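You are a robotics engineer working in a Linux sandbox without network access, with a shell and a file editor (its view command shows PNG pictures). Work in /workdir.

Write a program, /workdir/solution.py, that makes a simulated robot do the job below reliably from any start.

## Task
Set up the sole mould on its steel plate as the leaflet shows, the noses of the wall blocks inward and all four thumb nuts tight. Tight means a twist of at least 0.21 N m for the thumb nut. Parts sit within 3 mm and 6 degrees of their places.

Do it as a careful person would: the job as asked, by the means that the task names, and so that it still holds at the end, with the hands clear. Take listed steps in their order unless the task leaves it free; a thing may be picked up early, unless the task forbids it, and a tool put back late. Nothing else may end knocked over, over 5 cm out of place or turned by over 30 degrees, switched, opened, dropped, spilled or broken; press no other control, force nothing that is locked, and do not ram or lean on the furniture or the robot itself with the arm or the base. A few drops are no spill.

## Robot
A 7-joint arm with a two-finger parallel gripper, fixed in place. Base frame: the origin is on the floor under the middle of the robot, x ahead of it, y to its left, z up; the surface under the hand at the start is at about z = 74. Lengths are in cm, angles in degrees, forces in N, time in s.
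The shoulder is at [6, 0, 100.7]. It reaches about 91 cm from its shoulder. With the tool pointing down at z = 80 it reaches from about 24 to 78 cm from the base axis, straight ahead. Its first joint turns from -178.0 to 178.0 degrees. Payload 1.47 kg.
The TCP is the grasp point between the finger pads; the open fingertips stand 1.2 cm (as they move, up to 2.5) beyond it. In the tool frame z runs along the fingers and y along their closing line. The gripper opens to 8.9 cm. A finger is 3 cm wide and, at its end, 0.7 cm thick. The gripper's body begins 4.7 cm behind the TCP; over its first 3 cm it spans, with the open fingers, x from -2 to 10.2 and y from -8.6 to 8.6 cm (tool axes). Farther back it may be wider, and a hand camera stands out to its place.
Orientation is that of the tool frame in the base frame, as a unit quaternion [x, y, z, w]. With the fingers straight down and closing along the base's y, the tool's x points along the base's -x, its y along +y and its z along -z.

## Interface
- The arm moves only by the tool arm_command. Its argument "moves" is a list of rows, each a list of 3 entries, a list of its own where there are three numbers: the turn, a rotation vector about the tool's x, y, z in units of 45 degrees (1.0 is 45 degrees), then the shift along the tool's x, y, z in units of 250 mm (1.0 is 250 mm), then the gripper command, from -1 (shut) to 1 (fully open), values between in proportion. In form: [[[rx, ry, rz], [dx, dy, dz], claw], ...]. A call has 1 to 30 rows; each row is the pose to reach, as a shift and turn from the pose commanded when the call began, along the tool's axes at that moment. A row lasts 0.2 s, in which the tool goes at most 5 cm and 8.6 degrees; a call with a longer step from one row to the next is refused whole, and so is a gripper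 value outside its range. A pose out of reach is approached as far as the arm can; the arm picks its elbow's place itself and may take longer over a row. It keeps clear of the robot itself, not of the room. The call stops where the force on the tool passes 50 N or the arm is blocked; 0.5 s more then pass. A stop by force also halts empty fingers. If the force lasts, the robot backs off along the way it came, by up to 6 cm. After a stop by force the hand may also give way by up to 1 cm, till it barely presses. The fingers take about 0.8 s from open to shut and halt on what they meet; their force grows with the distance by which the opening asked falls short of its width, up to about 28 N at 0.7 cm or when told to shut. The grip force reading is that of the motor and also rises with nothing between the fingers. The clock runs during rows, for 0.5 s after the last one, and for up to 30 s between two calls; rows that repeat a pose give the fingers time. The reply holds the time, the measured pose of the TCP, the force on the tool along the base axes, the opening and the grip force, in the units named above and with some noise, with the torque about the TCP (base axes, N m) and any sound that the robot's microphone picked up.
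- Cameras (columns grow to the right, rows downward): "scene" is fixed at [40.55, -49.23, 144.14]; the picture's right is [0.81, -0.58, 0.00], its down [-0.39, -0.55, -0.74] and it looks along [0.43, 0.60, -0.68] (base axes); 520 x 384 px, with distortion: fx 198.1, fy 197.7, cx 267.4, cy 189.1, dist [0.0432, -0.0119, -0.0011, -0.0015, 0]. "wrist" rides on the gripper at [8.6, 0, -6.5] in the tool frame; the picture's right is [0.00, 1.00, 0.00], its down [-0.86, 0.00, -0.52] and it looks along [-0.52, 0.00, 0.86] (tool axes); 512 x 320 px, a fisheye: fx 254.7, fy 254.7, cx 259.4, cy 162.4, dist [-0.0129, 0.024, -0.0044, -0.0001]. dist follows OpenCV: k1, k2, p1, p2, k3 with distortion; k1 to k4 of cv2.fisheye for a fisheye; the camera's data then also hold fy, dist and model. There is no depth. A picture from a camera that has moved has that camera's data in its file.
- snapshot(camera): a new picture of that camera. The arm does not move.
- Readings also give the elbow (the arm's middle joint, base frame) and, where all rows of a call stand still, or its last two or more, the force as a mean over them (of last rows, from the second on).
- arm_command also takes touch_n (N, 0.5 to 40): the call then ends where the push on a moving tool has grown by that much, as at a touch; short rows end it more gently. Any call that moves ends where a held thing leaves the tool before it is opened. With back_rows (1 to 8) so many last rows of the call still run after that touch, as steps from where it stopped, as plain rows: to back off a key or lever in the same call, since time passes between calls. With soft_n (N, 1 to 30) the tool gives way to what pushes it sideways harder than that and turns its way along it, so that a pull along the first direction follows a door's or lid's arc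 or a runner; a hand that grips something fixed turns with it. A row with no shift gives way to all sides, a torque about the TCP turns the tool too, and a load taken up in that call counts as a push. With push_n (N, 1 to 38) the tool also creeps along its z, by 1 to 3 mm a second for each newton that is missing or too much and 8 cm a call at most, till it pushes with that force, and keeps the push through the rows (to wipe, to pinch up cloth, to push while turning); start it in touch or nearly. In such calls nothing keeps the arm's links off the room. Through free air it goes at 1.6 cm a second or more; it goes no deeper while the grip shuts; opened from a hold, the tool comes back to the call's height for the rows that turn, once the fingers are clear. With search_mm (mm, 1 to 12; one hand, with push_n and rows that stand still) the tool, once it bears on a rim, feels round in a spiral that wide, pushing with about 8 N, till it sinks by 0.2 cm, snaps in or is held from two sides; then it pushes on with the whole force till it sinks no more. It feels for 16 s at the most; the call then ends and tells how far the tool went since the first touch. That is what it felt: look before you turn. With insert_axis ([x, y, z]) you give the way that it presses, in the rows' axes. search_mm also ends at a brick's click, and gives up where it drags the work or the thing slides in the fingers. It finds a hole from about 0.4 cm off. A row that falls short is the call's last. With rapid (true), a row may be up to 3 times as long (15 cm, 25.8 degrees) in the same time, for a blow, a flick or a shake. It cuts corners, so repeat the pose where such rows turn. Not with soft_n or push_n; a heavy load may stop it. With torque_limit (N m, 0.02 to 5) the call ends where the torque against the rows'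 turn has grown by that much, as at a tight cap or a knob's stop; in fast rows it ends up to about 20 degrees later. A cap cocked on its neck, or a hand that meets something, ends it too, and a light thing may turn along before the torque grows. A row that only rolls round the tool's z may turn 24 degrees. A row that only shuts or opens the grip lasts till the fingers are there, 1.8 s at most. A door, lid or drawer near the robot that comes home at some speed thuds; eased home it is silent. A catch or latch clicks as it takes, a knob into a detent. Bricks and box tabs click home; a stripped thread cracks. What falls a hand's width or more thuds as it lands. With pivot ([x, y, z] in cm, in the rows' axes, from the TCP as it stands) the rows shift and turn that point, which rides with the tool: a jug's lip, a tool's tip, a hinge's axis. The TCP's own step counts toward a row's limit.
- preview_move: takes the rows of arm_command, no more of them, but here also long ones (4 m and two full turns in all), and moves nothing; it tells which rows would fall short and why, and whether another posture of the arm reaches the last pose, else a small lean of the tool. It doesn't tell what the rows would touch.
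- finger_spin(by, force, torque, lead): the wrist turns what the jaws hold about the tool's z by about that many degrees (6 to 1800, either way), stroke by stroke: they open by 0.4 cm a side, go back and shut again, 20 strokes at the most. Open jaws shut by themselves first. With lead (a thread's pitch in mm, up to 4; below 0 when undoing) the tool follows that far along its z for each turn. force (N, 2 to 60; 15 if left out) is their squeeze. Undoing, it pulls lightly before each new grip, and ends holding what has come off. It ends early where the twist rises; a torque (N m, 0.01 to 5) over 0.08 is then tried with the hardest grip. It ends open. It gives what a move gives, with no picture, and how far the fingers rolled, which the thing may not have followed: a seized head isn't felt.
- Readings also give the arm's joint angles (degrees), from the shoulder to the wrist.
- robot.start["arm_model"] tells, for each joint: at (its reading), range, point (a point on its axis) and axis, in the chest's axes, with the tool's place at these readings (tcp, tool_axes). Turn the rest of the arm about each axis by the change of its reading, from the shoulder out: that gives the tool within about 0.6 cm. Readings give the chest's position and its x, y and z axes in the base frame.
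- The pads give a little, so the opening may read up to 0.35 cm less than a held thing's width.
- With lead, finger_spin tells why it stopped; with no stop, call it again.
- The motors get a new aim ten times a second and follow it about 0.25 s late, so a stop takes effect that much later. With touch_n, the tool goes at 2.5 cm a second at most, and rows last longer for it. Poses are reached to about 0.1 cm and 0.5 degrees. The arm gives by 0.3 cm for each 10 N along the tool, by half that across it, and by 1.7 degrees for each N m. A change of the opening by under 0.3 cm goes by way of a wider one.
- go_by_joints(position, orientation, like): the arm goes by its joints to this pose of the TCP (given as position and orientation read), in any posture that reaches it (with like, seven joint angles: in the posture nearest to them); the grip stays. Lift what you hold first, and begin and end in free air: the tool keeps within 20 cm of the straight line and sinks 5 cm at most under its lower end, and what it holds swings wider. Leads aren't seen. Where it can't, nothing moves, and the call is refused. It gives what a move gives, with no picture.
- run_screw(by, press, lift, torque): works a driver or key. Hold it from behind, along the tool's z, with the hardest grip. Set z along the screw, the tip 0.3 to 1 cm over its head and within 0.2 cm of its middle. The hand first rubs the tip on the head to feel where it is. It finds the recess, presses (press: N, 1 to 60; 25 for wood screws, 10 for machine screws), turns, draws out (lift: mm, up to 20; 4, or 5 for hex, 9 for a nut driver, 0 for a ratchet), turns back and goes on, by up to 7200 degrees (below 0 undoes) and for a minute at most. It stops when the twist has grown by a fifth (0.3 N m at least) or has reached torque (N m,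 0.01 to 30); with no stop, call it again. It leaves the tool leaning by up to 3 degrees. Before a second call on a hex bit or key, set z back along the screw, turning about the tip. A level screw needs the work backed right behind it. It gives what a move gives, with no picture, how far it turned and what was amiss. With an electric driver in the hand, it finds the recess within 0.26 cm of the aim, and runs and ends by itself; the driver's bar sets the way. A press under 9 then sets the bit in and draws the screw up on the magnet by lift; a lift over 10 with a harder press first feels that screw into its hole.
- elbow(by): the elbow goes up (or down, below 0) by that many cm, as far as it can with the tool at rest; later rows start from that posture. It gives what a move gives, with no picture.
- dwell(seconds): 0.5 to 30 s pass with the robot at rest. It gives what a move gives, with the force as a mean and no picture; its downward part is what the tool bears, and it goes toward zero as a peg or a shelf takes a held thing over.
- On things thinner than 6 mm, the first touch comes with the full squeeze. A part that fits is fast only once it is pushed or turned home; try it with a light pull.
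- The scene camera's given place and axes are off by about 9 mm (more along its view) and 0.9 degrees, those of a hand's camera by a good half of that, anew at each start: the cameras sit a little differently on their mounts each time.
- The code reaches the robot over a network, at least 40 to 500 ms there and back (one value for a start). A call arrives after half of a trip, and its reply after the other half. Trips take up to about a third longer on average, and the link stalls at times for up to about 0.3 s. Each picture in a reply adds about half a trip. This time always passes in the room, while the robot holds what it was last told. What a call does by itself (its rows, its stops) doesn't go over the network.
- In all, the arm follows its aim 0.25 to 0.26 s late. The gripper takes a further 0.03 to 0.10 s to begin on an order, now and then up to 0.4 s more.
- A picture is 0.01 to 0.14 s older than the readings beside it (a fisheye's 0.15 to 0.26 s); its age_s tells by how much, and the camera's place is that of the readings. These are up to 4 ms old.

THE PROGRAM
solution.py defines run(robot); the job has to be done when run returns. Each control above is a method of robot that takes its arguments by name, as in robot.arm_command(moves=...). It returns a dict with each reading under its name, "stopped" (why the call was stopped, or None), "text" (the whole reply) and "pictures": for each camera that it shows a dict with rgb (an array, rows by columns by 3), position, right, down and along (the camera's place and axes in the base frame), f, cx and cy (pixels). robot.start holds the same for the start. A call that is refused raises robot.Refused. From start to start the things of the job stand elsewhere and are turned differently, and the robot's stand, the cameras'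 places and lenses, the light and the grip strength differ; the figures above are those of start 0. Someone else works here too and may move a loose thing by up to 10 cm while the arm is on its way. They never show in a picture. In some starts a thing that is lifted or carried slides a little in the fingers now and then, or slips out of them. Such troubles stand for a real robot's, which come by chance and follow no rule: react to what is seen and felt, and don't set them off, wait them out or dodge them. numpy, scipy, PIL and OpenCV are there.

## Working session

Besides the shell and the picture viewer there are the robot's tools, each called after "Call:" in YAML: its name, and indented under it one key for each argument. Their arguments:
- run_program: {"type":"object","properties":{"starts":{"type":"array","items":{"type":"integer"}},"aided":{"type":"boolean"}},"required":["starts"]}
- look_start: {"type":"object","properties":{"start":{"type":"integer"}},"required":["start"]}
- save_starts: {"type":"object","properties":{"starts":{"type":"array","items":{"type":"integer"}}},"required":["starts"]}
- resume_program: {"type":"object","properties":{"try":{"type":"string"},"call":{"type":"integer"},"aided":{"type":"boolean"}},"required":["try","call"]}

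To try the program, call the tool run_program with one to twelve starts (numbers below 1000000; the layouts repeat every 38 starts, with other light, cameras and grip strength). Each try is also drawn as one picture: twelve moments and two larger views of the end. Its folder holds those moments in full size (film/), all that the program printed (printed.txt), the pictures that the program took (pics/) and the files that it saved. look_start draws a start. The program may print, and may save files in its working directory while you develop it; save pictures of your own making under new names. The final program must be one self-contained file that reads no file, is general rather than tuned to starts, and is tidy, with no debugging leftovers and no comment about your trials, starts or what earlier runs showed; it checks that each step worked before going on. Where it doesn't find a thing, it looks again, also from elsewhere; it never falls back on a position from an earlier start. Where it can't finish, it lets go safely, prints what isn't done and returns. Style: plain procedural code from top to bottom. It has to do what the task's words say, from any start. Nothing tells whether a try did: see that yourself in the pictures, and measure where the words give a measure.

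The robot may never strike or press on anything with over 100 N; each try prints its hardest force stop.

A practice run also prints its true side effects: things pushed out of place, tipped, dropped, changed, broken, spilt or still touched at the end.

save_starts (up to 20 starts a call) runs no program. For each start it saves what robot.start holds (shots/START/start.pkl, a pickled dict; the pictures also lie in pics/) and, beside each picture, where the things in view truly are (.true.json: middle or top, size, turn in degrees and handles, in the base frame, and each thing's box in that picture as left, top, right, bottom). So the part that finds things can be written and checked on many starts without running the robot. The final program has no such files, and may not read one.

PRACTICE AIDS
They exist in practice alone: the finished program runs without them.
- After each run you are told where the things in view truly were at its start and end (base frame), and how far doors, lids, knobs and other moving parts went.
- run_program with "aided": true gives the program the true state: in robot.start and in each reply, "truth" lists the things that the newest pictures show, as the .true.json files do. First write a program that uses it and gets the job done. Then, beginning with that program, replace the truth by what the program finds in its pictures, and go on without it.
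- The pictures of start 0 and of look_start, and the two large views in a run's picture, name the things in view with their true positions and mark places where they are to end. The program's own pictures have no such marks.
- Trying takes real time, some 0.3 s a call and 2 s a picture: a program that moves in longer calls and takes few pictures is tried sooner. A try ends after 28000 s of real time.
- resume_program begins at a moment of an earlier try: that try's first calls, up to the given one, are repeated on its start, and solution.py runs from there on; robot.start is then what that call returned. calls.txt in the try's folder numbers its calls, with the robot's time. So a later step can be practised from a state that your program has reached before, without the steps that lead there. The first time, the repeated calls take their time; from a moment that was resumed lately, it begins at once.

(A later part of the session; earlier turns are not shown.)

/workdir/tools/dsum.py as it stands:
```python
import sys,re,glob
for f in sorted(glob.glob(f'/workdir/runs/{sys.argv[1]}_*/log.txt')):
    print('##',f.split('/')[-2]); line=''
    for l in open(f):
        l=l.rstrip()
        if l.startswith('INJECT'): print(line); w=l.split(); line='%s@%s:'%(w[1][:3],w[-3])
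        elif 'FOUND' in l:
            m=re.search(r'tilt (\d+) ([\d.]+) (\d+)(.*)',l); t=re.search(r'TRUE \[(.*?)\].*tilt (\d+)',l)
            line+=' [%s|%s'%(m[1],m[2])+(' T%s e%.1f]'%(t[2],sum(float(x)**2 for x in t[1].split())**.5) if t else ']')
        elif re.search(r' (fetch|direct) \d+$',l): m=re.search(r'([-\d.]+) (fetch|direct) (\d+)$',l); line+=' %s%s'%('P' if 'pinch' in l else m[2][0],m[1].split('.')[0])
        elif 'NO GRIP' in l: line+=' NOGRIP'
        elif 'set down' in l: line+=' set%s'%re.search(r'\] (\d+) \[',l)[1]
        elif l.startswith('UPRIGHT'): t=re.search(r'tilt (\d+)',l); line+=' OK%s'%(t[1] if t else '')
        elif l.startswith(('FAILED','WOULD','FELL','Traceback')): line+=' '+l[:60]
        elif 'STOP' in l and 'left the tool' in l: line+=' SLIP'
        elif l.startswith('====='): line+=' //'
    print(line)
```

```bash
cd /workdir; sed -i "s/line+=' %s%s'%(m\[2\]\[0\],/line+=' %s%s'%('P' if 'pinch' in l else m[2][0],/" tools/dsum.py; python3 tools/dsum.py 037 | cut -c1-330
```

```text
## 037_start21
 // d0 OK0
sol@57: [31|0.69 T31 e0.1] f28 SLIP [30|0.79 T30 e0.0] f30 NOGRIP [18|0.8 T18 e0.1] f16 set0 d1 [0|0.83 T0 e0.2] d0 OK0
sol@179: [20|0.84 T20 e0.1] f17 set0 d1 OK0
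sol@229: [39|0.85 T38 e0.1] f21 set0 d0 [19|0.87 T18 e0.0] f16 set0 d0 [18|0.88 T18 e0.2] f16 set0 d0 [18|0.88 T18 e0.1] f16 set0 d0 [19|0.87 T18 e0.1] f16 set0 d0 [18|0.86 T18 e0.1] f16 set0 d0 [19|0.86 T19 e0.1] f16 set0 d0 [19|0.89 T19 e0.0] f16 set0 d0 [19|0.86 T19 e0.1] f16 set0 d0 [19|0.85 T19 e0.0] f16 set0 d0 [19|0.9 T18
## 037_start23
 d0 d0 d0 d5 d0 d0 d0 d0 d0 d12 NOGRIP [0|0.88 T0 e0.0] f13 set0 d0 // d0 OK0
slo@343: [0|0.9 T0 e0.1] d0 OK0
slo@371: [1|0.91 T0 e0.0] f12 set0 d0 OK0
slo@419: [39|0.89 T41 e0.0] f19 set0 d0 OK0
slo@469: [39|0.92 T40 e0.1] f22 set0 d0 [0|0.88 T0 e0.1] WOULD SEARCH slotted cover WOULD SEARCH slotted cover FAILED the slotted cover cannot be gripped where it lies 522 // d0 OK0
slo@536: [0|0.9 T0 e0.0] d1 OK0
slo@563: [0|0.87 T0 e0.0] d1 OK1
slo@591: [0|0.92 T0 e0.0] d1 OK0
slo@617: [0|0.86 T0 e0.0] d2 OK1
slo@643: [39|0.91 T42 e0.1] f27 NOGRIP [1|0.89 T0 e0.1] f16 set0 d0 OK0
slo@714: [41|0.93 T43 e0.0] f24 NOGRIP [40|0.86 T42 e0.0] f37 NOGRIP WOULD SEARCH slotted cover WOULD SEARCH slotted cover FAILED no slotted cover was found 785
## 037_start25
 d0 d0 [0|0.8 T0 e0.0] d0 f15 set0 d0 d4 d0 d0 d0 d0 d0 d0 // d0 OK0
slo@330: [40|0.84 T42 e0.0] P27 set58 [0|0.87 T0 e0.0] d0 OK0
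slo@392: WOULD SEARCH slotted cover WOULD SEARCH slotted cover FAILED no slotted cover was found 401 // d0 OK0
slo@418: [52|0.83 T55 e0.1] P23 set57 [0|0.86 T0 e0.0] d0 OK0
slo@480: [12|0.89 T13 e0.1] f13 set0 d0 OK0
slo@527: [21|0.91 T23 e0.0] f15 set0 d0 OK0
slo@571: [1|0.84 T0 e0.0] f12 set0 d0 OK0
slo@614: [1|0.85 T0 e0.0] f14 set0 d0 OK0
slo@658: [36|0.7 T39 e0.7] f27 NOGRIP [37|0.74 T39 e0.3] P27 [34|0.65 T39 e0.9] f35 NOGRIP [2|0.87 T0 e0.1] f25 set0 d0 OK0
slo@778: [1|0.88 T0 e0.0]
## 037_start26
 // d0 OK0
sol@58: [44|0.85 T43 e0.1] P25 set59 [0|0.92 T0 e0.1] d0 OK0
sol@120: [22|0.85 T21 e0.1] f15 set0 d0 OK0
sol@170: [17|0.76 T18 e0.1] f14 set0 d0 OK0
sol@223: [20|0.85 T19 e0.2] f15 set0 d0 OK0
sol@272: [20|0.81 T20 e0.2] f15 SLIP [13|0.88 T14 e0.1] f14 set0 d0 OK0
sol@347: [56|0.84 T55 e0.1] P23 set59 [0|0.94 T0 e0.1] d0 OK0 SLIP [12|0.89 T12 e0.1] f15 [0|0.93 T0 e0.1] d0 OK0
sol@453: [44|0.78 T44 e0.1] f21 set0 d0 OK0 set0 // d0 OK0
sol@525: [22|0.77 T22 e0.1] f18 set0 d0 OK0
sol@573: [47|0.86 T48 e0.2] P26 set58 [0|0.93 T0 e0.1] d0 OK0
sol@637: [17|0.82 T17 e0.1] f14 set0 d0 OK0
sol@688:
## 037_start28
 // d0 OK0
sol@55: [34|0.79 T33 e0.1] f24 set0 d0 [7|0.9 T8 e0.1] f12 set0 d0 [7|0.91 T8 e0.1] f12 set0 d0 [7|0.91 T8 e0.1] f12 set0 d0 [7|0.87 T8 e0.1] f12 set0 d0 [7|0.88 T8 e0.1] f12 set0 d0 [7|0.9 T8 e0.1] f12 set0 d0 [7|0.88 T8 e0.1] f12 set0 d0 [8|0.9 T8 e0.1] f12 set0 d0 OK0
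sol@384: [30|0.81 T30 e0.1] f18 set0 f13 [28|0.85 T29 e0.2] f18 set0 f13 [18|0.76 T18 e0.1] f16 set0 f13 [18|0.75 T18 e0.1] f18 set0 f13 [18|0.77 T17 e0.1] f18 set0 f13 [17|0.8 T17 e0.1] f18 set0 f13 [17|0.8 T16 e0.1] f17 set0 f13 [17|0.77 T16 e0.0] f16 set0 f13 [16|0.77 T16 e0.1] f16 set0 f13 [17|0.75 T17 e0.1] f17 set0 f13 [16
```

```bash
cd /workdir && ls && ls src tools && wc -l src/*.py && cat build.sh
```

```text
build.sh
pics
runs
shots
solution.py
src
src_015
src_017
src_022
src_027
src_032
start0
tmp
tools
src:
1_geometry.py
2_things.py
3_vision.py
4_motion.py
5_survey.py
6_handling.py
7_steps.py

tools:
base.py
check.py
cont.py
core.py
dev_tail.py
drag_closer_old.py
dragtest.py
droptest.py
dsum.py
ed.py
ends.py
exp.sh
far.py
farfetch.py
flip.py
half.py
inject.py
leandrop.py
leantest.py
log.py
mont.py
off.py
pics.py
show.py
twist.py
twist2.py
vis.py
  135 src/1_geometry.py
   92 src/2_things.py
  459 src/3_vision.py
  197 src/4_motion.py
  166 src/5_survey.py
  325 src/6_handling.py
  143 src/7_steps.py
 1517 total
#!/bin/bash
# build.sh [final]
cd /workdir
if [ "$1" = final ]; then cat src/[1-8]*.py | grep -v '#D$' > solution.py; else cat src/[1-8]*.py tools/dev_tail.py > solution.py; fi
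python3 -c "import ast;ast.parse(open('solution.py').read())" && wc -l solution.py
```

```bash
cd /workdir && cat src/6_handling.py
```

```text
# ---------------------------------------------------------------- choosing a grasp

MOST_LEAN = 42
MOST_LEAN_TO_CAMERA = 34
MOST_LEAN_SIDEWAYS = 32
# Beyond this radius the arm is stretched out, and the tool may lean this much.
FAR_RADIUS, FAR_LEAN = 81, 54
# Holds for a nut that stands on its rim or lies on its head: x and z between the fingertips, lean and cost.
TURNING_HOLDS = [(-0.3, 1.1, 60, 4), (-0.5, 1.0, 78, 7), (-0.44, 1.2, 118, 15),
                 (-0.94, 0.2, 138, 4), (-0.83, 0.88, 156, 11), (0, 1.05, 174, 9)]
ARM_GIVE = 0.03


def obstacles(job, without=None):
    """Points on the plate and on all known things but one."""
    top = np.mgrid[-17:17.1:0.5, -10:10.1:0.5, 0:1].reshape(3, -1).T
    return np.vstack([apply(job['plate'], np.vstack([top, PLATE['points']]))]
                     + [body_points(part) for part in known_things(job) if part is not without])


def stays_above(tool, gap, z):
    """Whether the fingertips stay just above this height, and the rest of the hand well above it."""
    lowest = [apply(tool, corners_of(low * [1, 0, 1] - high * [0, 1, 0], high))[:, 2].min()
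              for low, high in hand_boxes(gap)]
    return lowest[0] > z + 0.1 and min(lowest[2:]) > z + 1.5


def between_tips(shape, x, y, yaw, lean, tips, short):
    """For a grip that leans about its closing line and falls short: the frame between the fingertips, the width
    gripped, and the angle at which the fingers meet the part's sides."""
    sine = np.sin(np.radians(lean))
    frame = pose(x, y, 0, yaw) @ twist([short * np.sign(lean) - 1.4 * sine, 0, tips + 1.5 * abs(sine), 0, lean, 0])
    local = apply(inv(frame), shape['points'])
    within = (np.abs(local[:, 0]) < 1.5) & (np.abs(local[:, 1]) < 4.8) & (local[:, 2] > 0)
    if not within.any():
        return frame, 0, 90
    across, facing = local[within, 1], shape['outward'][within] @ frame[:2, 1]
    square = min(facing[across > across.max() - 0.1].max(), -facing[across < across.min() + 0.1].min())
    centred = frame @ pose(y=(across.min() + across.max()) / 2) @ DOWN
    return centred, np.ptp(across), np.degrees(np.arccos(min(square, 1)))


def leeway(shape, shut, width):
    """The shifts, sideways and back, by which a hold may be moved and still grip the part's full width."""
    local = apply(inv(shut), shape['points'])
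    sides = [local[np.abs(local[:, 1] - side * width / 2) < 0.05] for side in (1, -1)]
    return [(aside, back) for aside, back in product((0, 0.9, -0.9), (0, 0.3, 0.6, 0.9, 1.3))
            if aside == back == 0
            or all(np.any((np.abs(side[:, 0] - aside) < 1.2) & (side[:, 2] < tip_length(width) - back - 0.3))
                   for side in sides)]


@cache
def holds_of(name):
    """The ways to hold a part. A direct one can put it in its place; a skew one turns it as the fingers shut."""
    kind, holds = KINDS[name], []
    for grip, flip, lean, short, skew in product(kind['grips'], (0, 180), range(-30, 91, 6), (0, 1.2), (0, 18, -18)):
        if (short or skew) and not (kind['period'] and 24 <= abs(lean) <= FAR_LEAN):
            continue
        if abs(lean) > FAR_LEAN and not kind['period']:
            continue
        direct = abs(lean) <= 12 and grip == kind['grips'][0] if kind['period'] else lean == 0
        tips = kind['tips'] if direct else min(kind['tips'], 0.4)
        (shut, width, wedge), (coming, wide, _), (leaving, _, _) = (
            between_tips(kind['shape'], *grip[:2], grip[2] + flip + turn, angle, tips, short)
            for turn, angle in [(0, lean), (skew, lean), (0, np.clip(lean, -MOST_LEAN, MOST_LEAN))])
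        tcp = pose(z=-tip_length(width))
        if 1 < width < wide + 0.3 < 7.9 and (direct or wedge < 52) and stays_above(leaving @ tcp, width, 0):
            cost = abs(lean) / 4 if direct else abs(lean) / 15 + max(0, abs(lean) - MOST_LEAN) / 5 + wedge / 15
            cost += 1.5 * short + abs(skew) / 4 + 0.5 * norm(grip[:2]) * (not direct)
            holds.append(dict(hold=coming @ tcp, shut=shut @ tcp, width=width, wide=wide, direct=direct, cost=cost,
                              lean=lean))
            holds[-1]['key'] = (grip, flip, lean, short, skew)  #D
    radius, height = kind['shape']['radius'], kind['shape']['height']
    frames = [(twist([x, 0, z, 0, lean, 0]), 2 * radius, cost)
              for x, z, lean, cost in TURNING_HOLDS if name == 'thumb nut']
    frames += [(twist([0, 0.9, height / 2, 90, 0, 0]), height, 14)] * int(radius < 4)
    for (frame, width, cost), yaw, flip in product(frames, range(0, 360, 15), (0, 180)):
        hold = pose(yaw=yaw) @ frame @ DOWN @ pose(z=-tip_length(width), yaw=flip)
        holds.append(dict(hold=hold, shut=hold, width=width, wide=width, direct=False, cost=cost, lean=90))
        holds[-1]['key'] = (yaw, flip, cost)  #D
    # A flat part that leans steeply is pinched by its raised edge.
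    for grip, side, skew, flip in product(kind['grips'] * (name in FLAT), (0, 180), (0, 15, 30), (0, 180)):
        edge = pose(*grip[:2], height / 2, side) @ pose(y=-0.38 * kind['shape']['extent'][1])
        shut, hold = (edge @ twist([0, 0, 0, angle, 0, 0]) @ DOWN @ pose(z=1 - tip_length(height), yaw=flip)
                      for angle in (90, 90 - skew))
        holds.append(dict(hold=hold, shut=shut, width=height, wide=height + skew / 25, direct=False,
                          cost=7 + skew / 10 + 0.5 * abs(grip[0]), lean=90))
        holds[-1]['key'] = ('pinch', grip, side, skew, flip)  #D
    return [dict(way, leeway=leeway(kind['shape'], way['shut'], way['width'])) for way in holds]


def strain(job, tool, limit):
    """A cost for the arm's posture at this tool pose and for its nearness to tall things; infinite out of reach."""
    far = radius_of(tool[:3, 3]) > FAR_RADIUS
    most_lean, least_bend = (FAR_LEAN, -3) if far else (MOST_LEAN, 13 + 0.25 * tilt_of(tool))
    if tool[2, 2] > -np.cos(np.radians(most_lean + 3)) or not LEAST_SPAN < span(tool) < limit + 0.001:
        return np.inf
    roll = abs(to_polar(tool)[3])
    if roll > 166 - 0.6 * tilt_of(tool) or wrist_bend(tool) < least_bend:
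        return np.inf
    return (roll / 150) ** 4 + 0.3 * max(0, span(tool) - EASY_SPAN) + 3 * max(0, 3 - clearance(tool, 6, job['tall']))


def same_places(kind, place):
    """All poses that are this place for a part of this kind."""
    return [place @ pose(yaw=yaw) for yaw in range(0, 360, kind['period'] or 45)]


def feasible_holds(job, part):
    """The holds that the arm can take on a part as it lies, with their costs so far; some take it as turned over."""
    upright, bench = part['pose'][2, 2] > 0.9999, bench_frame(job)[2, 3]
    poses = [part['pose']] + [turned_over(part)['pose']] * (part['name'] not in ONE_SIDED)
    holds = []
    for lying, way in product(poses, holds_of(part['name'])):
        tool = lying @ way['hold']
        cost = way['cost'] + strain(job, tool, FULL_SPAN - 0.1) + 10 * abs(tool[2, 1])
        if cost == np.inf:
            continue
        cost += sum(8 * ramp(abs(tool[:3, 1] @ tried[:3, 1]), 0.7, 1) + tool[:3, 0] @ tried[:3, 0]
                    for tried in part['failed'])
        for aside, back in way['leeway'][:1 if upright else None]:
            shift = pose(aside, 0, -back)
            if stays_above(tool @ shift, way['width'], bench):
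                holds.append(dict(way, lying=lying, hold=way['hold'] @ shift, shut=way['shut'] @ shift,
                                  direct=way['direct'] and upright, cost=cost + 5 * abs(aside) + 4 * back))
    return holds


def plan_grasps(job, part, place):
    """Ways to grip a part, each with a cost. Those with a target take it to its place, the others only set it aside."""
    around = obstacles(job, part)
    around = around[norm(around[:, :2] - part['pose'][:2, 3], axis=1) < 20]
    around = around[around[:, 2] > body_points(part)[:, 2].min() - 1]
    plans = []
    for way in feasible_holds(job, part):
        hold, wide = way['hold'], way['wide']
        room, spare = max((min(0.5, clearance(way['lying'] @ hold, wide + spare, around)), spare)
                          for spare in (1.8, 1.4, 1.0))
        cost = way['cost'] + 30 * (0.5 - room) + 2 * (1.8 - spare)
        plan = dict(way, part=part, opening=min(FULL_GAP, wide + spare), target=None, cost=cost + 12)
        for target in same_places(KINDS[part['name']], place) if way['direct'] else []:
            tool = leaned_into_reach(target @ hold, target[:3, 3], FULL_SPAN)
            total = cost + strain(job, tool, FULL_SPAN) + 2 * norm(untwist(inv(tool) @ target @ hold)[3:])
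            total -= 2 * min(6, max(0, radius_of(target[:3, 3]) - 70.5) * 2.2)
            if total < plan['cost']:
                plan.update(target=target, cost=total)
        plans.append(plan)
    return plans


def free_spot(job, part, hold, place):
    """A pose on the bench, in easy reach, to which this hold can bring a part and from which it can be fitted."""
    kind, frame = KINDS[part['name']], bench_frame(job)
    points = np.vstack([obstacles(job, part), job['tall']])
    around = KDTree(points[:, :2])
    fitting = [way['hold'] for way in holds_of(part['name']) if way['direct'] and way['lean'] == 0][:2]
    fitting = [other for other in fitting
               if any(abs(to_polar(target @ other)[3]) < 160 for target in same_places(kind, place))]

    def cost(spot):
        room = around.query(apply(spot, kind['shape']['points'][::7])[:, :2])[0].min()
        return (strain(job, spot @ hold, EASY_SPAN) + min(strain(job, spot @ other, EASY_SPAN) for other in fitting)
                + abs(to_polar(spot @ hold)[4]) / 15 + 3 * max(0, 3.5 - room) + norm((spot - part['pose'])[:2, 3]) / 15)

    def crowding(spot):
        near = points[around.query_ball_point(spot[:2, 3], 18)]
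        return 8 * max(0, 1 - clearance(spot @ hold, min(FULL_GAP, job['reading']['finger_gap'] + 1.4), near))

    spots = [frame @ pose(x, y) for x in np.arange(-50, 50.1, 2.5) for y in np.arange(-30, 15.1, 2.5)]
    spots = [spot for spot in spots if 42 < radius_of(spot[:3, 3]) < 67 and within_ground(job, spot[:3, 3]) > 2]
    needed = min(kind['shape']['radius'], 6) + 4
    spots.sort(key=lambda spot: 8 * max(0, needed - around.query(spot[:2, 3])[0]) + norm((spot - part['pose'])[:2, 3]))
    poses = sorted((spot @ pose(yaw=yaw) for spot in spots[:40] for yaw in range(0, 360, 15)), key=cost)
    return min(poses[:150], key=lambda spot: cost(spot) + crowding(spot))


# ---------------------------------------------------------------- picking up and setting down

def measure(job, part, slack):
    """Fit a lying part anew in a fresh picture; tells whether it lies as was thought."""
    kind, view, starts = KINDS[part['name']], look(job), [part['pose']]
    if part['name'] == 'thumb nut' and part['pose'][2, 2] > 0.9999:
        starts.append(turned_over(part)['pose'])
    fits = [fit([view], kind['shape'], start, [slack, slack, 0, 0, 0, 8 * slack * bool(kind['period'])],
                pose(*start[:3, 3]), (6, 4, 3, 2, 1.5)) for start in starts]
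    placed, support = fits[0]
    print('   measure', untwist(inv(part['pose']) @ placed)[[0, 1, 5]].round(2), [round(float(f[1]), 2) for f in fits], DEV['n'], true_offset(part['name'], placed))  #D
    if support < max(0.45, fits[-1][1] - 0.1):
        return len(part['failed']) >= 2
    part['pose'] = placed
    return True


def backed_off(tool, distance):
    """The tool pose moved as nearly upward as the way between its fingers allows."""
    way = np.array([0, 0, 1]) - tool[2, 1] * tool[:3, 1]
    return raised(pose(*distance * way / norm(way)) @ tool, 0)


def pick_up(job, plan):
    """Grip a part as planned; tells whether it is held."""
    part = plan['part']
    kind = KINDS[part['name']]
    part['pose'], job['opening'] = plan['lying'], plan['opening']
    go(job, backed_off(part['pose'] @ plan['hold'], 10))
    if not measure(job, part, 0.6):
        return False
    above = np.ptp(body_points(part)[:, 2]) + 1.0
    straight(job, backed_off(part['pose'] @ plan['hold'], above), step=2.5)
    if not measure(job, part, 0.3):
        return False
    goal = part['pose'] @ plan['hold']
    settle(job, backed_off(goal, above), 0.12)
    straight(job, goal, step=0.5, touch_n=5)
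    print('   at grasp', untwist(inv(goal) @ job['tool']).round(2), job['reading']['stopped'])  #D
    there = job['tool'][2, 3] < goal[2, 3] + 0.3 if job['reading']['stopped'] else settle(job, goal, 0.1)
    less, more = (0.7, 0.6) if plan['direct'] else (1.3, 0.9)
    if not (there and max(EMPTY_GAP, plan['width'] - less) < set_opening(job, 0)['finger_gap'] < plan['wide'] + more):
        print('   NO GRIP', there, job['reading']['finger_gap'], round(plan['width'], 2))  #D
        set_opening(job, plan['opening'])
        straight(job, backed_off(job['tool'], above))
        return False
    held = inv(job['tool']) @ goal @ inv(plan['shut'])
    held[1, 3] = inv(plan['shut'])[1, 3]
    view = look(job)
    seen, _ = fit([view], kind['shape'], view['tool'] @ held, [0.2, 0.2, 0, 0, 0, 3 * bool(kind['period'])])
    job['held'] = inv(view['tool']) @ seen
    print('   held', untwist(job['held'] @ plan['shut']).round(2), round(_, 2), DEV['n'], job['reading']['finger_gap'], round(plan['width'], 2), true_offset(part['name'], seen, view['tool']))  #D
    return True


def measure_held(job, part):
    """See whether the held part has slid or swung in the fingers; tells whether it can still be put in its place."""
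    shape, view = SHAPES[part['name']], look(job)
    _, support = fit([view], shape, view['tool'] @ job['held'], [0.02, 0, 0, 0, 0, 0], view['tool'], (1.5,))
    fits = [fit([view], shape, view['tool'] @ twist([0, 0, z, 0, pitch, 0]) @ job['held'],
                [0.02, 0.02, 0.3, 0.3, 3, 0.5], view['tool'], (6, 4, 3, 2, 1.5))
            for z, pitch in [(0, 0), (0.4, 0), (0.8, 0), (0, 10), (0, -10)]]
    slid, better = max(fits, key=lambda result: result[1])
    change = untwist(inv(view['tool']) @ slid @ inv(job['held']))
    print('   hold', round(support, 2), change[[2, 4]].round(2), round(better, 2), DEV['n'], job['reading']['finger_gap'], true_offset(part['name'], view['tool'] @ job['held'], view['tool']))  #D
    # Parts slide away from the hand; a seeming move toward it is mostly the inner edge of a bevel.
    margin = 0.2 if change[2] > -0.17 else 0.4
    if better > support + margin and (abs(change[2]) > 0.17 or abs(change[4]) > 4):
        job['held'] = inv(view['tool']) @ slid
        return better > 0.55 and abs(change[4]) < 6
    return support > 0.3 or better > 0.4


def tool_for(job, part, target):
    """The tool pose that puts the held part at the target; for spinning a nut the arm needs some bend to spare."""
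    limit = FULL_SPAN - 0.4 if part['name'] == 'thumb nut' else FULL_SPAN + 0.2
    return leaned_into_reach(target @ inv(job['held']), target[:3, 3], limit)


def height_over(job, target):
    return (job['tool'] @ job['held'])[2, 3] - target[2, 3]


def carry(job, part, target):
    """Bring the held part to a pose in free air, just over the parts on the bench and over the plate's studs."""
    def lift(tool):
        points = apply(tool @ job['held'], SHAPES[part['name']]['points'][::9])
        over_plate = np.interp(beside_plate(job, points).min(), (4, 10), (6.2, 3))
        return max(0, job['plate'][2, 3] + over_plate - points[:, 2].min())

    go(job, tool_for(job, part, target), lift)


def let_go(job, width):
    job['held'] = None
    set_opening(job, min(FULL_GAP, width + 1.0))
    straight(job, backed_off(job['tool'], 7), step=2.5)


def set_aside(job, part, place):
    """Set the held part down in easy reach, as nearly upright as this hold lets it lie."""
    fingers = job['held'][2, :3]
    axis = np.cross(fingers, [0, 0, -1])
    axis /= norm(axis) + 1e-9
    if abs(job['held'][1, 2]) > 0.7:
        lean = MOST_LEAN_SIDEWAYS if part['name'] in FLAT else 0
    else:
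        lean = MOST_LEAN if job['held'][0, 2] > 0 else MOST_LEAN_TO_CAMERA
    tip = max(0, np.degrees(np.arccos(-fingers[2].clip(-1, 1))) - lean)
    turned = twist([0, 0, 0, *axis * (tip if tip < 109 else 180)])
    tipped = pose(z=-body_points(dict(part, pose=turned))[:, 2].min()) @ turned
    resting = free_spot(job, part, tipped @ inv(job['held']), place) @ tipped
    carry(job, part, pose(z=3.5) @ resting)
    measure_held(job, part)
    settle(job, tool_for(job, part, pose(z=3) @ resting), 0.15)
    straight(job, tool_for(job, part, pose(z=-0.6) @ resting), step=0.4, touch_n=4)
    print('   set down', untwist(inv(resting) @ job['tool'] @ job['held']).round(2), round(tip), to_polar(job['tool']).round(), DEV['n'])  #D
    if height_over(job, resting) > 1 and not job['reading']['stopped']:
        raise GiveUp(f"the arm cannot set the {part['name']} down")
    part.update(pose=resting @ inv(tipped), failed=[])
    let_go(job, job['reading']['finger_gap'] + 0.4)
    if tip > 10:
        find_again(job, part)


def lower_into(job, part, target):
    """Lower the held part onto its pins or stud, feeling for them if need be; tells whether it is down."""
    kind = KINDS[part['name']]
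    entry, rest = kind['entry'], kind.get('rests_at', 0)
    carry(job, part, pose(z=entry + 1.2) @ target)
    for _ in range(3):
        if not measure_held(job, part):
            return False
        settle(job, tool_for(job, part, pose(z=entry + 0.2) @ target))
        print('   hover', untwist(inv(target) @ job['tool'] @ job['held']).round(2))  #D
        straight(job, tool_for(job, part, pose(z=rest - 0.3) @ target), step=0.2, soft_n=1.5, touch_n=5 if rest else 12)
        print('   down', untwist(inv(target) @ job['tool'] @ job['held']).round(2), job['reading']['wrist_force'], DEV['n'])  #D
        if height_over(job, target) > rest + 0.25:
            push = command(job, [job['tool']] * 3, push_n=8 if rest else 12, search_mm=4)['wrist_force'][2]
            print('   search', untwist(inv(target) @ job['tool'] @ job['held']).round(2), job['reading']['wrist_force'], DEV['n'], (job['reading']['stopped'] or '')[:120])  #D
            if push > 3:
                straight(job, pose(z=ARM_GIVE * (push - 2)) @ job['tool'])
        if height_over(job, target) < rest + 0.25:
            return True
        straight(job, raised(job['tool'], entry + 1.2 - height_over(job, target)), step=0.5)
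    return False
```

```bash
cd /workdir && cat src/1_geometry.py src/2_things.py src/4_motion.py
```

```text
"""Set up the sole mould: sole bed, arch pad, heel and toe pads, wall blocks, covers, thumb nuts.

Lengths are in cm and angles in degrees. A pose is a 4 x 4 matrix. The frame of a part
has its origin under the part's middle; that of the plate lies on the plate's top, with
x toward the toe. The dict called job carries the robot and all that is known so far.
"""
from functools import cache
from itertools import product

import cv2
import numpy as np
from numpy.linalg import inv, norm
from scipy.optimize import least_squares
from scipy.spatial import KDTree
from scipy.spatial.transform import Rotation


class GiveUp(Exception):
    """A step cannot be finished."""


class Slipped(Exception):
    """The held part has left the fingers."""


# ---------------------------------------------------------------- poses and outlines

def wrap(angle):
    return (angle + 180) % 360 - 180


def twist(six):
    """The pose with this shift and this rotation vector."""
    matrix = np.eye(4)
    matrix[:3, :3] = Rotation.from_rotvec(six[3:], degrees=True).as_matrix()
    matrix[:3, 3] = six[:3]
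    return matrix


def untwist(matrix):
    return np.r_[matrix[:3, 3], Rotation.from_matrix(matrix[:3, :3]).as_rotvec(degrees=True)]


def pose(x=0, y=0, z=0, yaw=0):
    cos, sin = np.cos(np.radians(yaw)), np.sin(np.radians(yaw))
    return np.array([[cos, -sin, 0, x], [sin, cos, 0, y], [0, 0, 1, z], [0, 0, 0, 1]], float)


def apply(matrix, points):
    return np.asarray(points, float) @ matrix[:3, :3].T + matrix[:3, 3]


def turned_about(point, rotation):
    return pose(*point) @ twist([0, 0, 0, *rotation]) @ inv(pose(*point))


def yaw_of(matrix):
    return np.degrees(np.arctan2(matrix[1, 0], matrix[0, 0]))


def tilt_of(matrix):
    return np.degrees(np.arccos(min(1, abs(matrix[2, 2]))))


def ring(x, y, radius, count=20):
    angle = np.arange(count) * 2 * np.pi / count
    return np.c_[x + radius * np.cos(angle), y + radius * np.sin(angle)]


def box(x0, x1, y0, y1):
    (x0, x1), (y0, y1) = sorted((x0, x1)), sorted((y0, y1))
    return np.array([(x0, y0), (x1, y0), (x1, y1), (x0, y1)], float)


def rounded(x, half_x, half_y, radius):
    corners = []
    for quarter, (side_x, side_y) in enumerate([(1, 1), (-1, 1), (-1, -1), (1, -1)]):
        angle = np.radians(90 * quarter + np.linspace(2, 88, 5))
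        corners.append(np.c_[x + side_x * (half_x - radius) + radius * np.cos(angle),
                             side_y * (half_y - radius) + radius * np.sin(angle)])
    return np.vstack(corners)


def mirrored(half):
    """The counter-clockwise outline made of this half and its mirror image in the x axis."""
    half = np.array(half, float)
    whole = np.vstack([half, half[half[:, 1] != 0][::-1] * [1, -1]])
    return whole if cv2.contourArea(whole.astype(np.float32), True) > 0 else whole[::-1]


def corners_of(low, high):
    return np.array([(x, y, z) for x in (low[0], high[0]) for y in (low[1], high[1]) for z in (low[2], high[2])])


TOP, FOOT, UPRIGHT, ON_TOP, UNDER = range(5)
RELIEF_CELL = 0.04


def solid(prisms, holes=(), pockets=(), feet=(), bevel=0.0, step=0.2):
    """Points on the edges, and a height map, of upright prisms (outline, low, high) with holes, pockets and feet."""
    height = max(high for _, _, high in prisms)
    prisms = [(outline, low + bevel, high - 0.7 * bevel) for outline, low, high in prisms]
    loops = [(outline, low, high, [(TOP, high), (FOOT, low)] if high > low else [(ON_TOP, high)], 0.15 * bevel)
             for outline, low, high in prisms]
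    loops += [(hole[::-1], 0, 0, [(ON_TOP, height), (UNDER, 0)], 0) for hole in holes]
    loops += [(pocket[::-1], 0, 0, [(ON_TOP, height)], 0) for pocket in pockets]
    loops += [(foot, 0, 0, [(UNDER, 0)], 0) for foot in feet]
    rows = []
    for outline, low, high, levels, inset in loops:
        sides = np.roll(outline, -1, 0) - outline
        along = sides / norm(sides, axis=1, keepdims=True)
        outward = along[:, ::-1] * [1, -1]
        for i, corner in enumerate(outline):
            count = max(1, round(norm(sides[i]) / step))
            for share in (np.arange(count) + 0.5) / count:
                point = corner + share * sides[i] - inset * outward[i]
                rows += [[*point, z, *along[i], 0, *outward[i], *outward[i], high - low, sort] for sort, z in levels]
            for z in np.arange(low + step, high - step / 2, step):
                rows.append([*corner, z, 0, 0, 1, *outward[i], *outward[i - 1], high - low, UPRIGHT])
    rows = np.array(rows)
    extent = np.abs(rows[:, :2]).max(0) + 0.5
    relief = np.zeros((2 * extent[::-1] / RELIEF_CELL).astype(int), np.float32)
    for outline, _, high in sorted(prisms, key=lambda prism: prism[2]) + [(pocket, 0, 0) for pocket in pockets]:
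        cv2.fillPoly(relief, [np.round((outline + extent) / RELIEF_CELL).astype(np.int32)], float(high))
    heights = relief.copy()
    for hole in holes:
        cv2.fillPoly(heights, [np.round((hole + extent) / RELIEF_CELL).astype(np.int32)], 0)
    heights = heights[::3, ::3]
    face = np.argwhere(heights > 0)[:, ::-1] * 3 * RELIEF_CELL - extent
    return dict(points=rows[:, :3], along=rows[:, 3:6], outward=rows[:, 6:8], outward_before=rows[:, 8:10],
                wall=rows[:, 10], sort=rows[:, 11], height=height, extent=extent, outline=prisms[0][0],
                radius=norm(rows[:, :2], axis=1).max(), relief=cv2.erode(relief, np.ones((5, 5))), face=face,
                body=np.vstack([rows[:, :3], np.c_[face, heights[heights > 0]][::11]]))


# ---------------------------------------------------------------- the things of the job

BENCH_Z = 74.0
PLATE_THICKNESS = 1.4
PLATE_HALF = np.array([17.0, 10.0])
POSTS = [(x, y) for y in (7.0, -7.0) for x in (-8.8, 8.8)]
LABELS = [box(-16.1, -11.5, -9.1, -7.5), box(11.5, 16.1, -9.1, -7.5)]
RIBS = [box(x - 0.22, x + 0.22, 5.24 * side, 9.1 * side) for x in (-6.9, -2.3, 2.3, 6.9) for side in (1, -1)]
RIBS += [box(-7.12, 7.12, 8.87 * side, 9.39 * side) for side in (1, -1)]
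PINS = [(x, y * side, height) for side in (1, -1) for x, y, height in
        [(-13.9, 1.4, 2.0), (13.9, 2.1, 2.0), (-4.6, 7.6, 1.4), (0, 7.6, 1.4), (4.6, 7.6, 1.4)]]
PINS += [(-8, 0, 0.8), (6, 0, 0.8)]
PLATE = solid([(label, 0, 0) for label in LABELS] + [(rib, 0, 0.8) for rib in RIBS]
              + [(ring(x, y, 0.39, 12), 0, height) for x, y, height in PINS]
              + [(ring(x, y, 0.9), 0, 2.75) for x, y in POSTS]
              + [(ring(x, y, 0.37, 12), 2.75, 4.75) for x, y in POSTS], step=0.25)

SOLE = mirrored([(-11.05, 0), (-10.9, 0.85), (-10.5, 1.6), (-10, 2.15), (-9, 2.73), (-8, 2.9), (-7, 2.88),
                 (-6, 2.8), (-5, 2.68), (-4, 2.55), (-3, 2.48), (-2, 2.52), (-1, 2.65), (0, 2.83), (1, 3.05),
                 (2, 3.27), (3, 3.5), (4, 3.7), (5, 3.73), (6, 3.6), (7, 3.38), (8, 3.03), (9, 2.55),
                 (10, 1.85), (10.6, 1.15), (10.95, 0.5), (11.05, 0)]) - [0.09, 0]
HEEL = mirrored([(-3.83, 3.13), (-0.05, 4.86), (3.8, 4.86), (3.8, 3.36), (2.9, 3.2), (2.0, 2.83), (1.25, 2.25),
                 (0.68, 1.5), (0.38, 0.75), (0.28, 0)])
TOE = mirrored([(3.83, 3.13), (0.05, 4.86), (-3.8, 4.86), (-3.8, 3.28), (-2.9, 3.0), (-2.0, 2.52), (-1.25, 1.9),
                (-0.68, 1.2), (-0.36, 0.55), (-0.26, 0)])


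def wall_block(length, hue, x):
    """A wall block with its nose toward -x."""
    half = length / 2
    outline = mirrored([(half, 1.99), (0.6 - half, 1.99), (-half, 1.2)])
    return dict(shape=solid([(outline, 0, 2.8)], [ring(half - 1.15, 0, 0.46)], bevel=0.15), hue=hue, period=360,
                grips=[(0, 0, 90), (0.3, 0, 0)], tips=1.55, entry=1.75,
                places=[pose(x, side * (8.75 - half), 0, side * 90) for side in (1, -1)])


def pad(outline, hue, side, hole_y):
    """A pad that is hollow toward the plate's middle; it can be gripped by its middle, back, horns or shoulders."""
    grips = [(side * 1.5, 0, 90), (side * 3.15, 0, 0), (side * -3.4, 4, 0), (side * -3.4, -4, 0),
             (side * -0.9, 3.8, side * -32), (side * -0.9, -3.8, side * 32)]
    holes = [ring(side * 2.1, y, 0.46) for y in (hole_y, -hole_y)]
    return dict(shape=solid([(outline, 0, 2.8)], holes, bevel=0.15), hue=hue, period=360,
                grips=grips, tips=1.55, entry=2.35, places=[pose(side * 11.8)])


# The kinds of part, in the order of the leaflet.
#   period:   the turn after which a part looks the same (0: round)
#   lies_at:  the heights over the bench at which it is sought
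#   grips:    (x, y, yaw), closing along their own y; the first one suits the plate
#   tips:     the height of the fingertips over the part's foot
#   entry:    the height over its place at which it meets pins or rims
#   rests_at: the height to which it then sinks
KINDS = {
    'sole bed': dict(shape=solid([(SOLE, 0, 1.3)], [ring(-8, 0, 0.46), ring(6, 0, 0.46)],
                                 [rounded(-1.8, 2.27, 1.47, 0.8)], bevel=0.05),
                     shade='dark', period=360, grips=[(-2.7, 0, 0), (-8, 0, 0), (1, 0, 0)], tips=0.3, entry=1.15,
                     places=[pose()]),
    'arch pad': dict(shape=solid([(rounded(0, 2.2, 1.4, 0.7), 0, 1.4)], bevel=0.22), shade='white', period=180,
                     grips=[(0, 0, 0), (0, 0, 90)], tips=0.85, entry=0.8, places=[pose(-1.8, 0, 0.5)]),
    'heel pad': pad(HEEL, 46, -1, 1.4),
    'toe pad': pad(TOE, 22, 1, 2.1),
    'red wall block': wall_block(5.3, 1, -4.6),
    'blue wall block': wall_block(5.4, 222, 0),
    'green wall block': wall_block(4.6, 132, 4.6),
    'slotted cover': dict(shape=solid([(rounded(0, 10.39, 1.59, 0.4), 0, 0.8)],
                                      [ring(-8.8, 0, 0.46), ring(8.8, 0, 0.46), rounded(0, 6.6, 0.49, 0.47)],
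                                      bevel=0.08),
                          shade='steel', period=180, lies_at=[1.0, 0], grips=[(0, 0, 0), (4, 0, 0), (-4, 0, 0)],
                          tips=0.2, entry=2.0, places=[pose(0, y, 2.8) for y in (7, -7)]),
    'thumb nut': dict(shape=solid([(ring(0, 0, 1.35, 36), 0.45, 1.5)], [ring(0, 0, 0.42)], feet=[ring(0, 0, 0.8)],
                                  bevel=0.06),
                      hue=42, period=0, grips=[(0, 0, yaw) for yaw in range(0, 180, 15)], tips=0.42, entry=1.2,
                      rests_at=0.7, places=[pose(x, y, 3.6) for x, y in POSTS]),
}
ONE_SIDED = ('sole bed', 'thumb nut')
FLAT = ('sole bed', 'slotted cover')
SHAPES = {name: kind['shape'] for name, kind in KINDS.items()}
SHAPES['cover rest'] = solid([(box(-8, 8, -1.8, 1.8), 0, 0.2)] + [(box(x, x + 1, -1.8, 1.8), 0.2, 1) for x in (-8, 7)])


def middle_of(part):
    return apply(part['pose'], [0, 0, SHAPES[part['name']]['height'] / 2])


def turned_over(part):
    return dict(part, pose=turned_about(middle_of(part), 180 * part['pose'][:3, 0]) @ part['pose'])


def body_points(part):
    return apply(part['pose'], SHAPES[part['name']]['body'])


# ---------------------------------------------------------------- moving

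SHOULDER = np.array([6.0, 0.0, 100.7])
UPPER_ARM, FOREARM = 29.77, 35.12
EMPTY_GAP, FULL_GAP = 0.4, 8.9
LEAST_SPAN = 15.5
EASY_SPAN = 62.5
FULL_SPAN = 64.5
STRAIGHT_ELBOW = 18
CLEAR_HEIGHT = BENCH_Z + 16
DOWN = twist([0, 0, 0, 0, 180, 0])


def note(job, reply):
    job['reading'] = reply
    job['tool'] = np.eye(4)
    job['tool'][:3, :3], job['tool'][:3, 3] = Rotation.from_quat(reply['orientation']).as_matrix(), reply['position']
    if job['held'] is not None and (reply['finger_gap'] < EMPTY_GAP or 'left the tool' in (reply['stopped'] or '')):
        raise Slipped
    return reply


def look(job):
    picture = job['robot'].snapshot(camera='wrist')['pictures']['wrist']
    view = make_view(picture, job['reading']['finger_gap'], job['mount'])
    job['tool'] = view['tool']
    return view


def azimuth(point):
    return np.degrees(np.arctan2(point[1], point[0] - SHOULDER[0]))


def radius_of(point):
    return norm(point[:2] - SHOULDER[:2])


def to_polar(tool):
    """A tool pose as radius and azimuth about the shoulder, height, roll (about that of the last joint) and lean."""
    level = pose(yaw=-azimuth(tool[:3, 3])) @ tool
    axis = np.cross([0, 0, -1], level[:3, 2])
    lean = axis * tilt_of(tool) / max(norm(axis), 1e-9)
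    roll = -yaw_of(twist([0, 0, 0, *-lean]) @ level)
    return np.array([radius_of(tool[:3, 3]), azimuth(tool[:3, 3]), tool[2, 3], roll, lean[0], lean[1]])


def from_polar(polar):
    radius, bearing, z, roll, lean_x, lean_y = polar
    return pose(*SHOULDER[:2], 0, bearing) @ twist([radius, 0, z, lean_x, lean_y, 0]) @ pose(yaw=180 - roll) @ DOWN


def wrist_of(tool):
    """Where the wrist is, from the shoulder, at this tool pose."""
    flange = apply(tool, [0, 0, -24.7]) - SHOULDER
    across = flange - (flange @ tool[:3, 2]) * tool[:3, 2]
    return flange - 7.6 * across / norm(across)


def span(tool):
    """How far the arm must stretch for this tool pose; the straight arm spans 64.9."""
    return norm(wrist_of(tool))


def wrist_bend(tool):
    """About how far the wrist is bent down at this tool pose; near 0 it would flip over."""
    wrist = wrist_of(tool)
    inner = np.arccos(np.clip((wrist @ wrist + FOREARM ** 2 - UPPER_ARM ** 2) / (2 * norm(wrist) * FOREARM), -1, 1))
    lean = np.arcsin(tool[:2, 2] @ wrist[:2] / norm(wrist[:2]))
    return 77.25 + np.degrees(np.arcsin(wrist[2] / norm(wrist)) - inner - lean)


def leaned_into_reach(tool, point, limit):
    """The tool pose, leaned outward about this point as little as lets the arm span it."""
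    axis = pose(yaw=azimuth(point))[:3, 1]
    for angle in np.arange(0, 45, 0.25):
        leaned = turned_about(point, -angle * axis) @ tool
        if span(leaned) <= limit:
            break
    return leaned


def raised(tool, height):
    """The tool pose that much higher, drawn toward the shoulder where the arm would not span it."""
    tool = pose(z=height) @ tool
    while span(tool) > FULL_SPAN:
        tool[:3, 3] -= 0.1 * pose(yaw=azimuth(tool[:3, 3]))[:3, 0]
    return tool


def clearance(tool, gap, points):
    """The least distance of the hand from these points (below 0 where one is inside it)."""
    local = apply(inv(tool), points)
    local[:, 1] = np.abs(local[:, 1])
    least = 10.0
    for low, high in hand_boxes(gap):
        beyond = np.maximum(low - local, local - high)
        least = (norm(np.maximum(beyond, 0), axis=1) + np.minimum(beyond.max(1), 0)).min(initial=least)
    return least


def command(job, poses, **options):
    """Run through these tool poses in one call."""
    steps = [untwist(inv(job['tool']) @ tool) for tool in poses]
    claw = 2 * job['opening'] / FULL_GAP - 1
    moves = [[(step[3:] / 45).tolist(), (step[:3] / 25).tolist(), float(claw)] for step in steps]
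    return note(job, job['robot'].arm_command(moves=moves, **options))


def straight(job, goal, step=2.0, **options):
    """A short move along a line."""
    start, change = job['tool'], untwist(inv(job['tool']) @ goal)
    count = int(min(28, max(1, np.ceil(norm(change[:3]) / step), np.ceil(norm(change[3:]) / 6))))
    return command(job, [start @ twist(change * k / count) for k in [*range(1, count + 1), count]], **options)


def empty_hand_lift(tool):
    """How much an empty hand at this pose must rise to pass over everything."""
    return max(0, CLEAR_HEIGHT - tool[2, 3])


def travel(job, goal, lift):
    """A move round the shoulder, raised by lift(pose), that keeps the last joint within its range."""
    for _ in range(6):
        start, end = to_polar(job['tool']), to_polar(goal)
        joint = job['reading']['joint angles'][6]
        start[3] = joint + wrap(start[3] - joint)
        for count in range(1, 200):
            shares = np.r_[0, np.cumsum(np.minimum(np.minimum(np.arange(1, count + 1), np.arange(count, 0, -1)), 3))]
            path = [from_polar(start + (end - start) * share / shares[-1]) for share in shares[1:]]
            path = [job['tool']] + [raised(tool, lift(tool)) for tool in path]
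            steps = np.array([untwist(inv(a) @ b) for a, b in zip(path, path[1:])])
            if norm(steps[:, :3], axis=1).max() < 4.5 and norm(steps[:, 3:], axis=1).max() < 8:
                break
        if command(job, (path[1:] + path[-1:])[:22])['stopped']:
            return False
        if count < 22:
            return True
    return False


def untwine(job):
    """In free air, bring an arm whose elbow has wandered sideways or past straight back into its plain posture."""
    joints, polar = job['reading']['joint angles'], to_polar(job['tool'])
    if abs(joints[2]) > 20 or joints[3] < STRAIGHT_ELBOW or abs(joints[4]) > 80:
        plain = [polar[1], joints[1], 0, max(joints[3], 2 * STRAIGHT_ELBOW), 0, wrist_bend(job['tool']), polar[3]]
        orientation = Rotation.from_matrix(job['tool'][:3, :3]).as_quat()
        try:
            note(job, job['robot'].go_by_joints(position=job['tool'][:3, 3].tolist(), orientation=orientation.tolist(),
                                                like=np.array(plain).tolist()))
        except job['robot'].Refused:
            note(job, job['robot'].elbow(by=12))
        print('   untwine', np.round(joints), np.round(plain), np.round(job['reading']['joint angles']), DEV['n'])  #D


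def settle(job, goal, tolerance=0.06):
    """Take up what is left of the way to a nearby goal; tells whether the tool is about there."""
    for attempt in range(4):
        left = untwist(inv(job['tool']) @ goal)
        if attempt == 3 or norm(left[:3]) < tolerance and norm(left[3:]) < 7 * tolerance:
            return norm(left[:3]) < 0.4 and norm(left[3:]) < 2
        straight(job, goal)


def go(job, goal, lift=empty_hand_lift):
    """Rise by lift(pose), cross over short of the bench's back, and come down to the goal."""
    for extra in (0, 5):
        if lift(job['tool']) + extra > 0.5:
            straight(job, raised(job['tool'], lift(job['tool']) + extra), step=3)
        if job['reading']['joint angles'][3] < STRAIGHT_ELBOW:
            untwine(job)
        start, end = to_polar(job['tool']), to_polar(raised(goal, lift(goal) + extra))
        corners = [[job['inner'], *polar[1:5], max(polar[5], -30)] for polar in (start, end)
                   if polar[0] > job['inner'] + 3 and abs(start[1] - end[1]) > 12]
        if all(travel(job, from_polar(polar), lift) for polar in corners + [end]):
            if job['held'] is None:
                untwine(job)
            if lift(goal) + extra > 0.05:
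                straight(job, goal)
            return
    raise GiveUp('the way of the arm is blocked')


def set_opening(job, opening):
    job['opening'] = opening
    return command(job, [job['tool']] * 2)


def view_pose(job, target, distance, roll, lean):
    """A tool pose, leaned outward as near to lean as suits the arm, from which the camera looks at the target."""
    tools = []
    for angle in sorted(range(-10, 70), key=lambda angle: abs(angle - lean)):
        tool = from_polar([radius_of(target), azimuth(target), 0, roll, 0, -angle])
        tools.append(pose(*target - apply(tool @ CAMERA_IN_TOOL, [0, 0, distance])) @ tool)
    return min(tools, key=lambda tool: max(0, span(tool) - EASY_SPAN, LEAST_SPAN + 5 - span(tool),
                                           18 - wrist_bend(tool), 5 * (2 - clearance(tool, FULL_GAP, job['tall']))))
```

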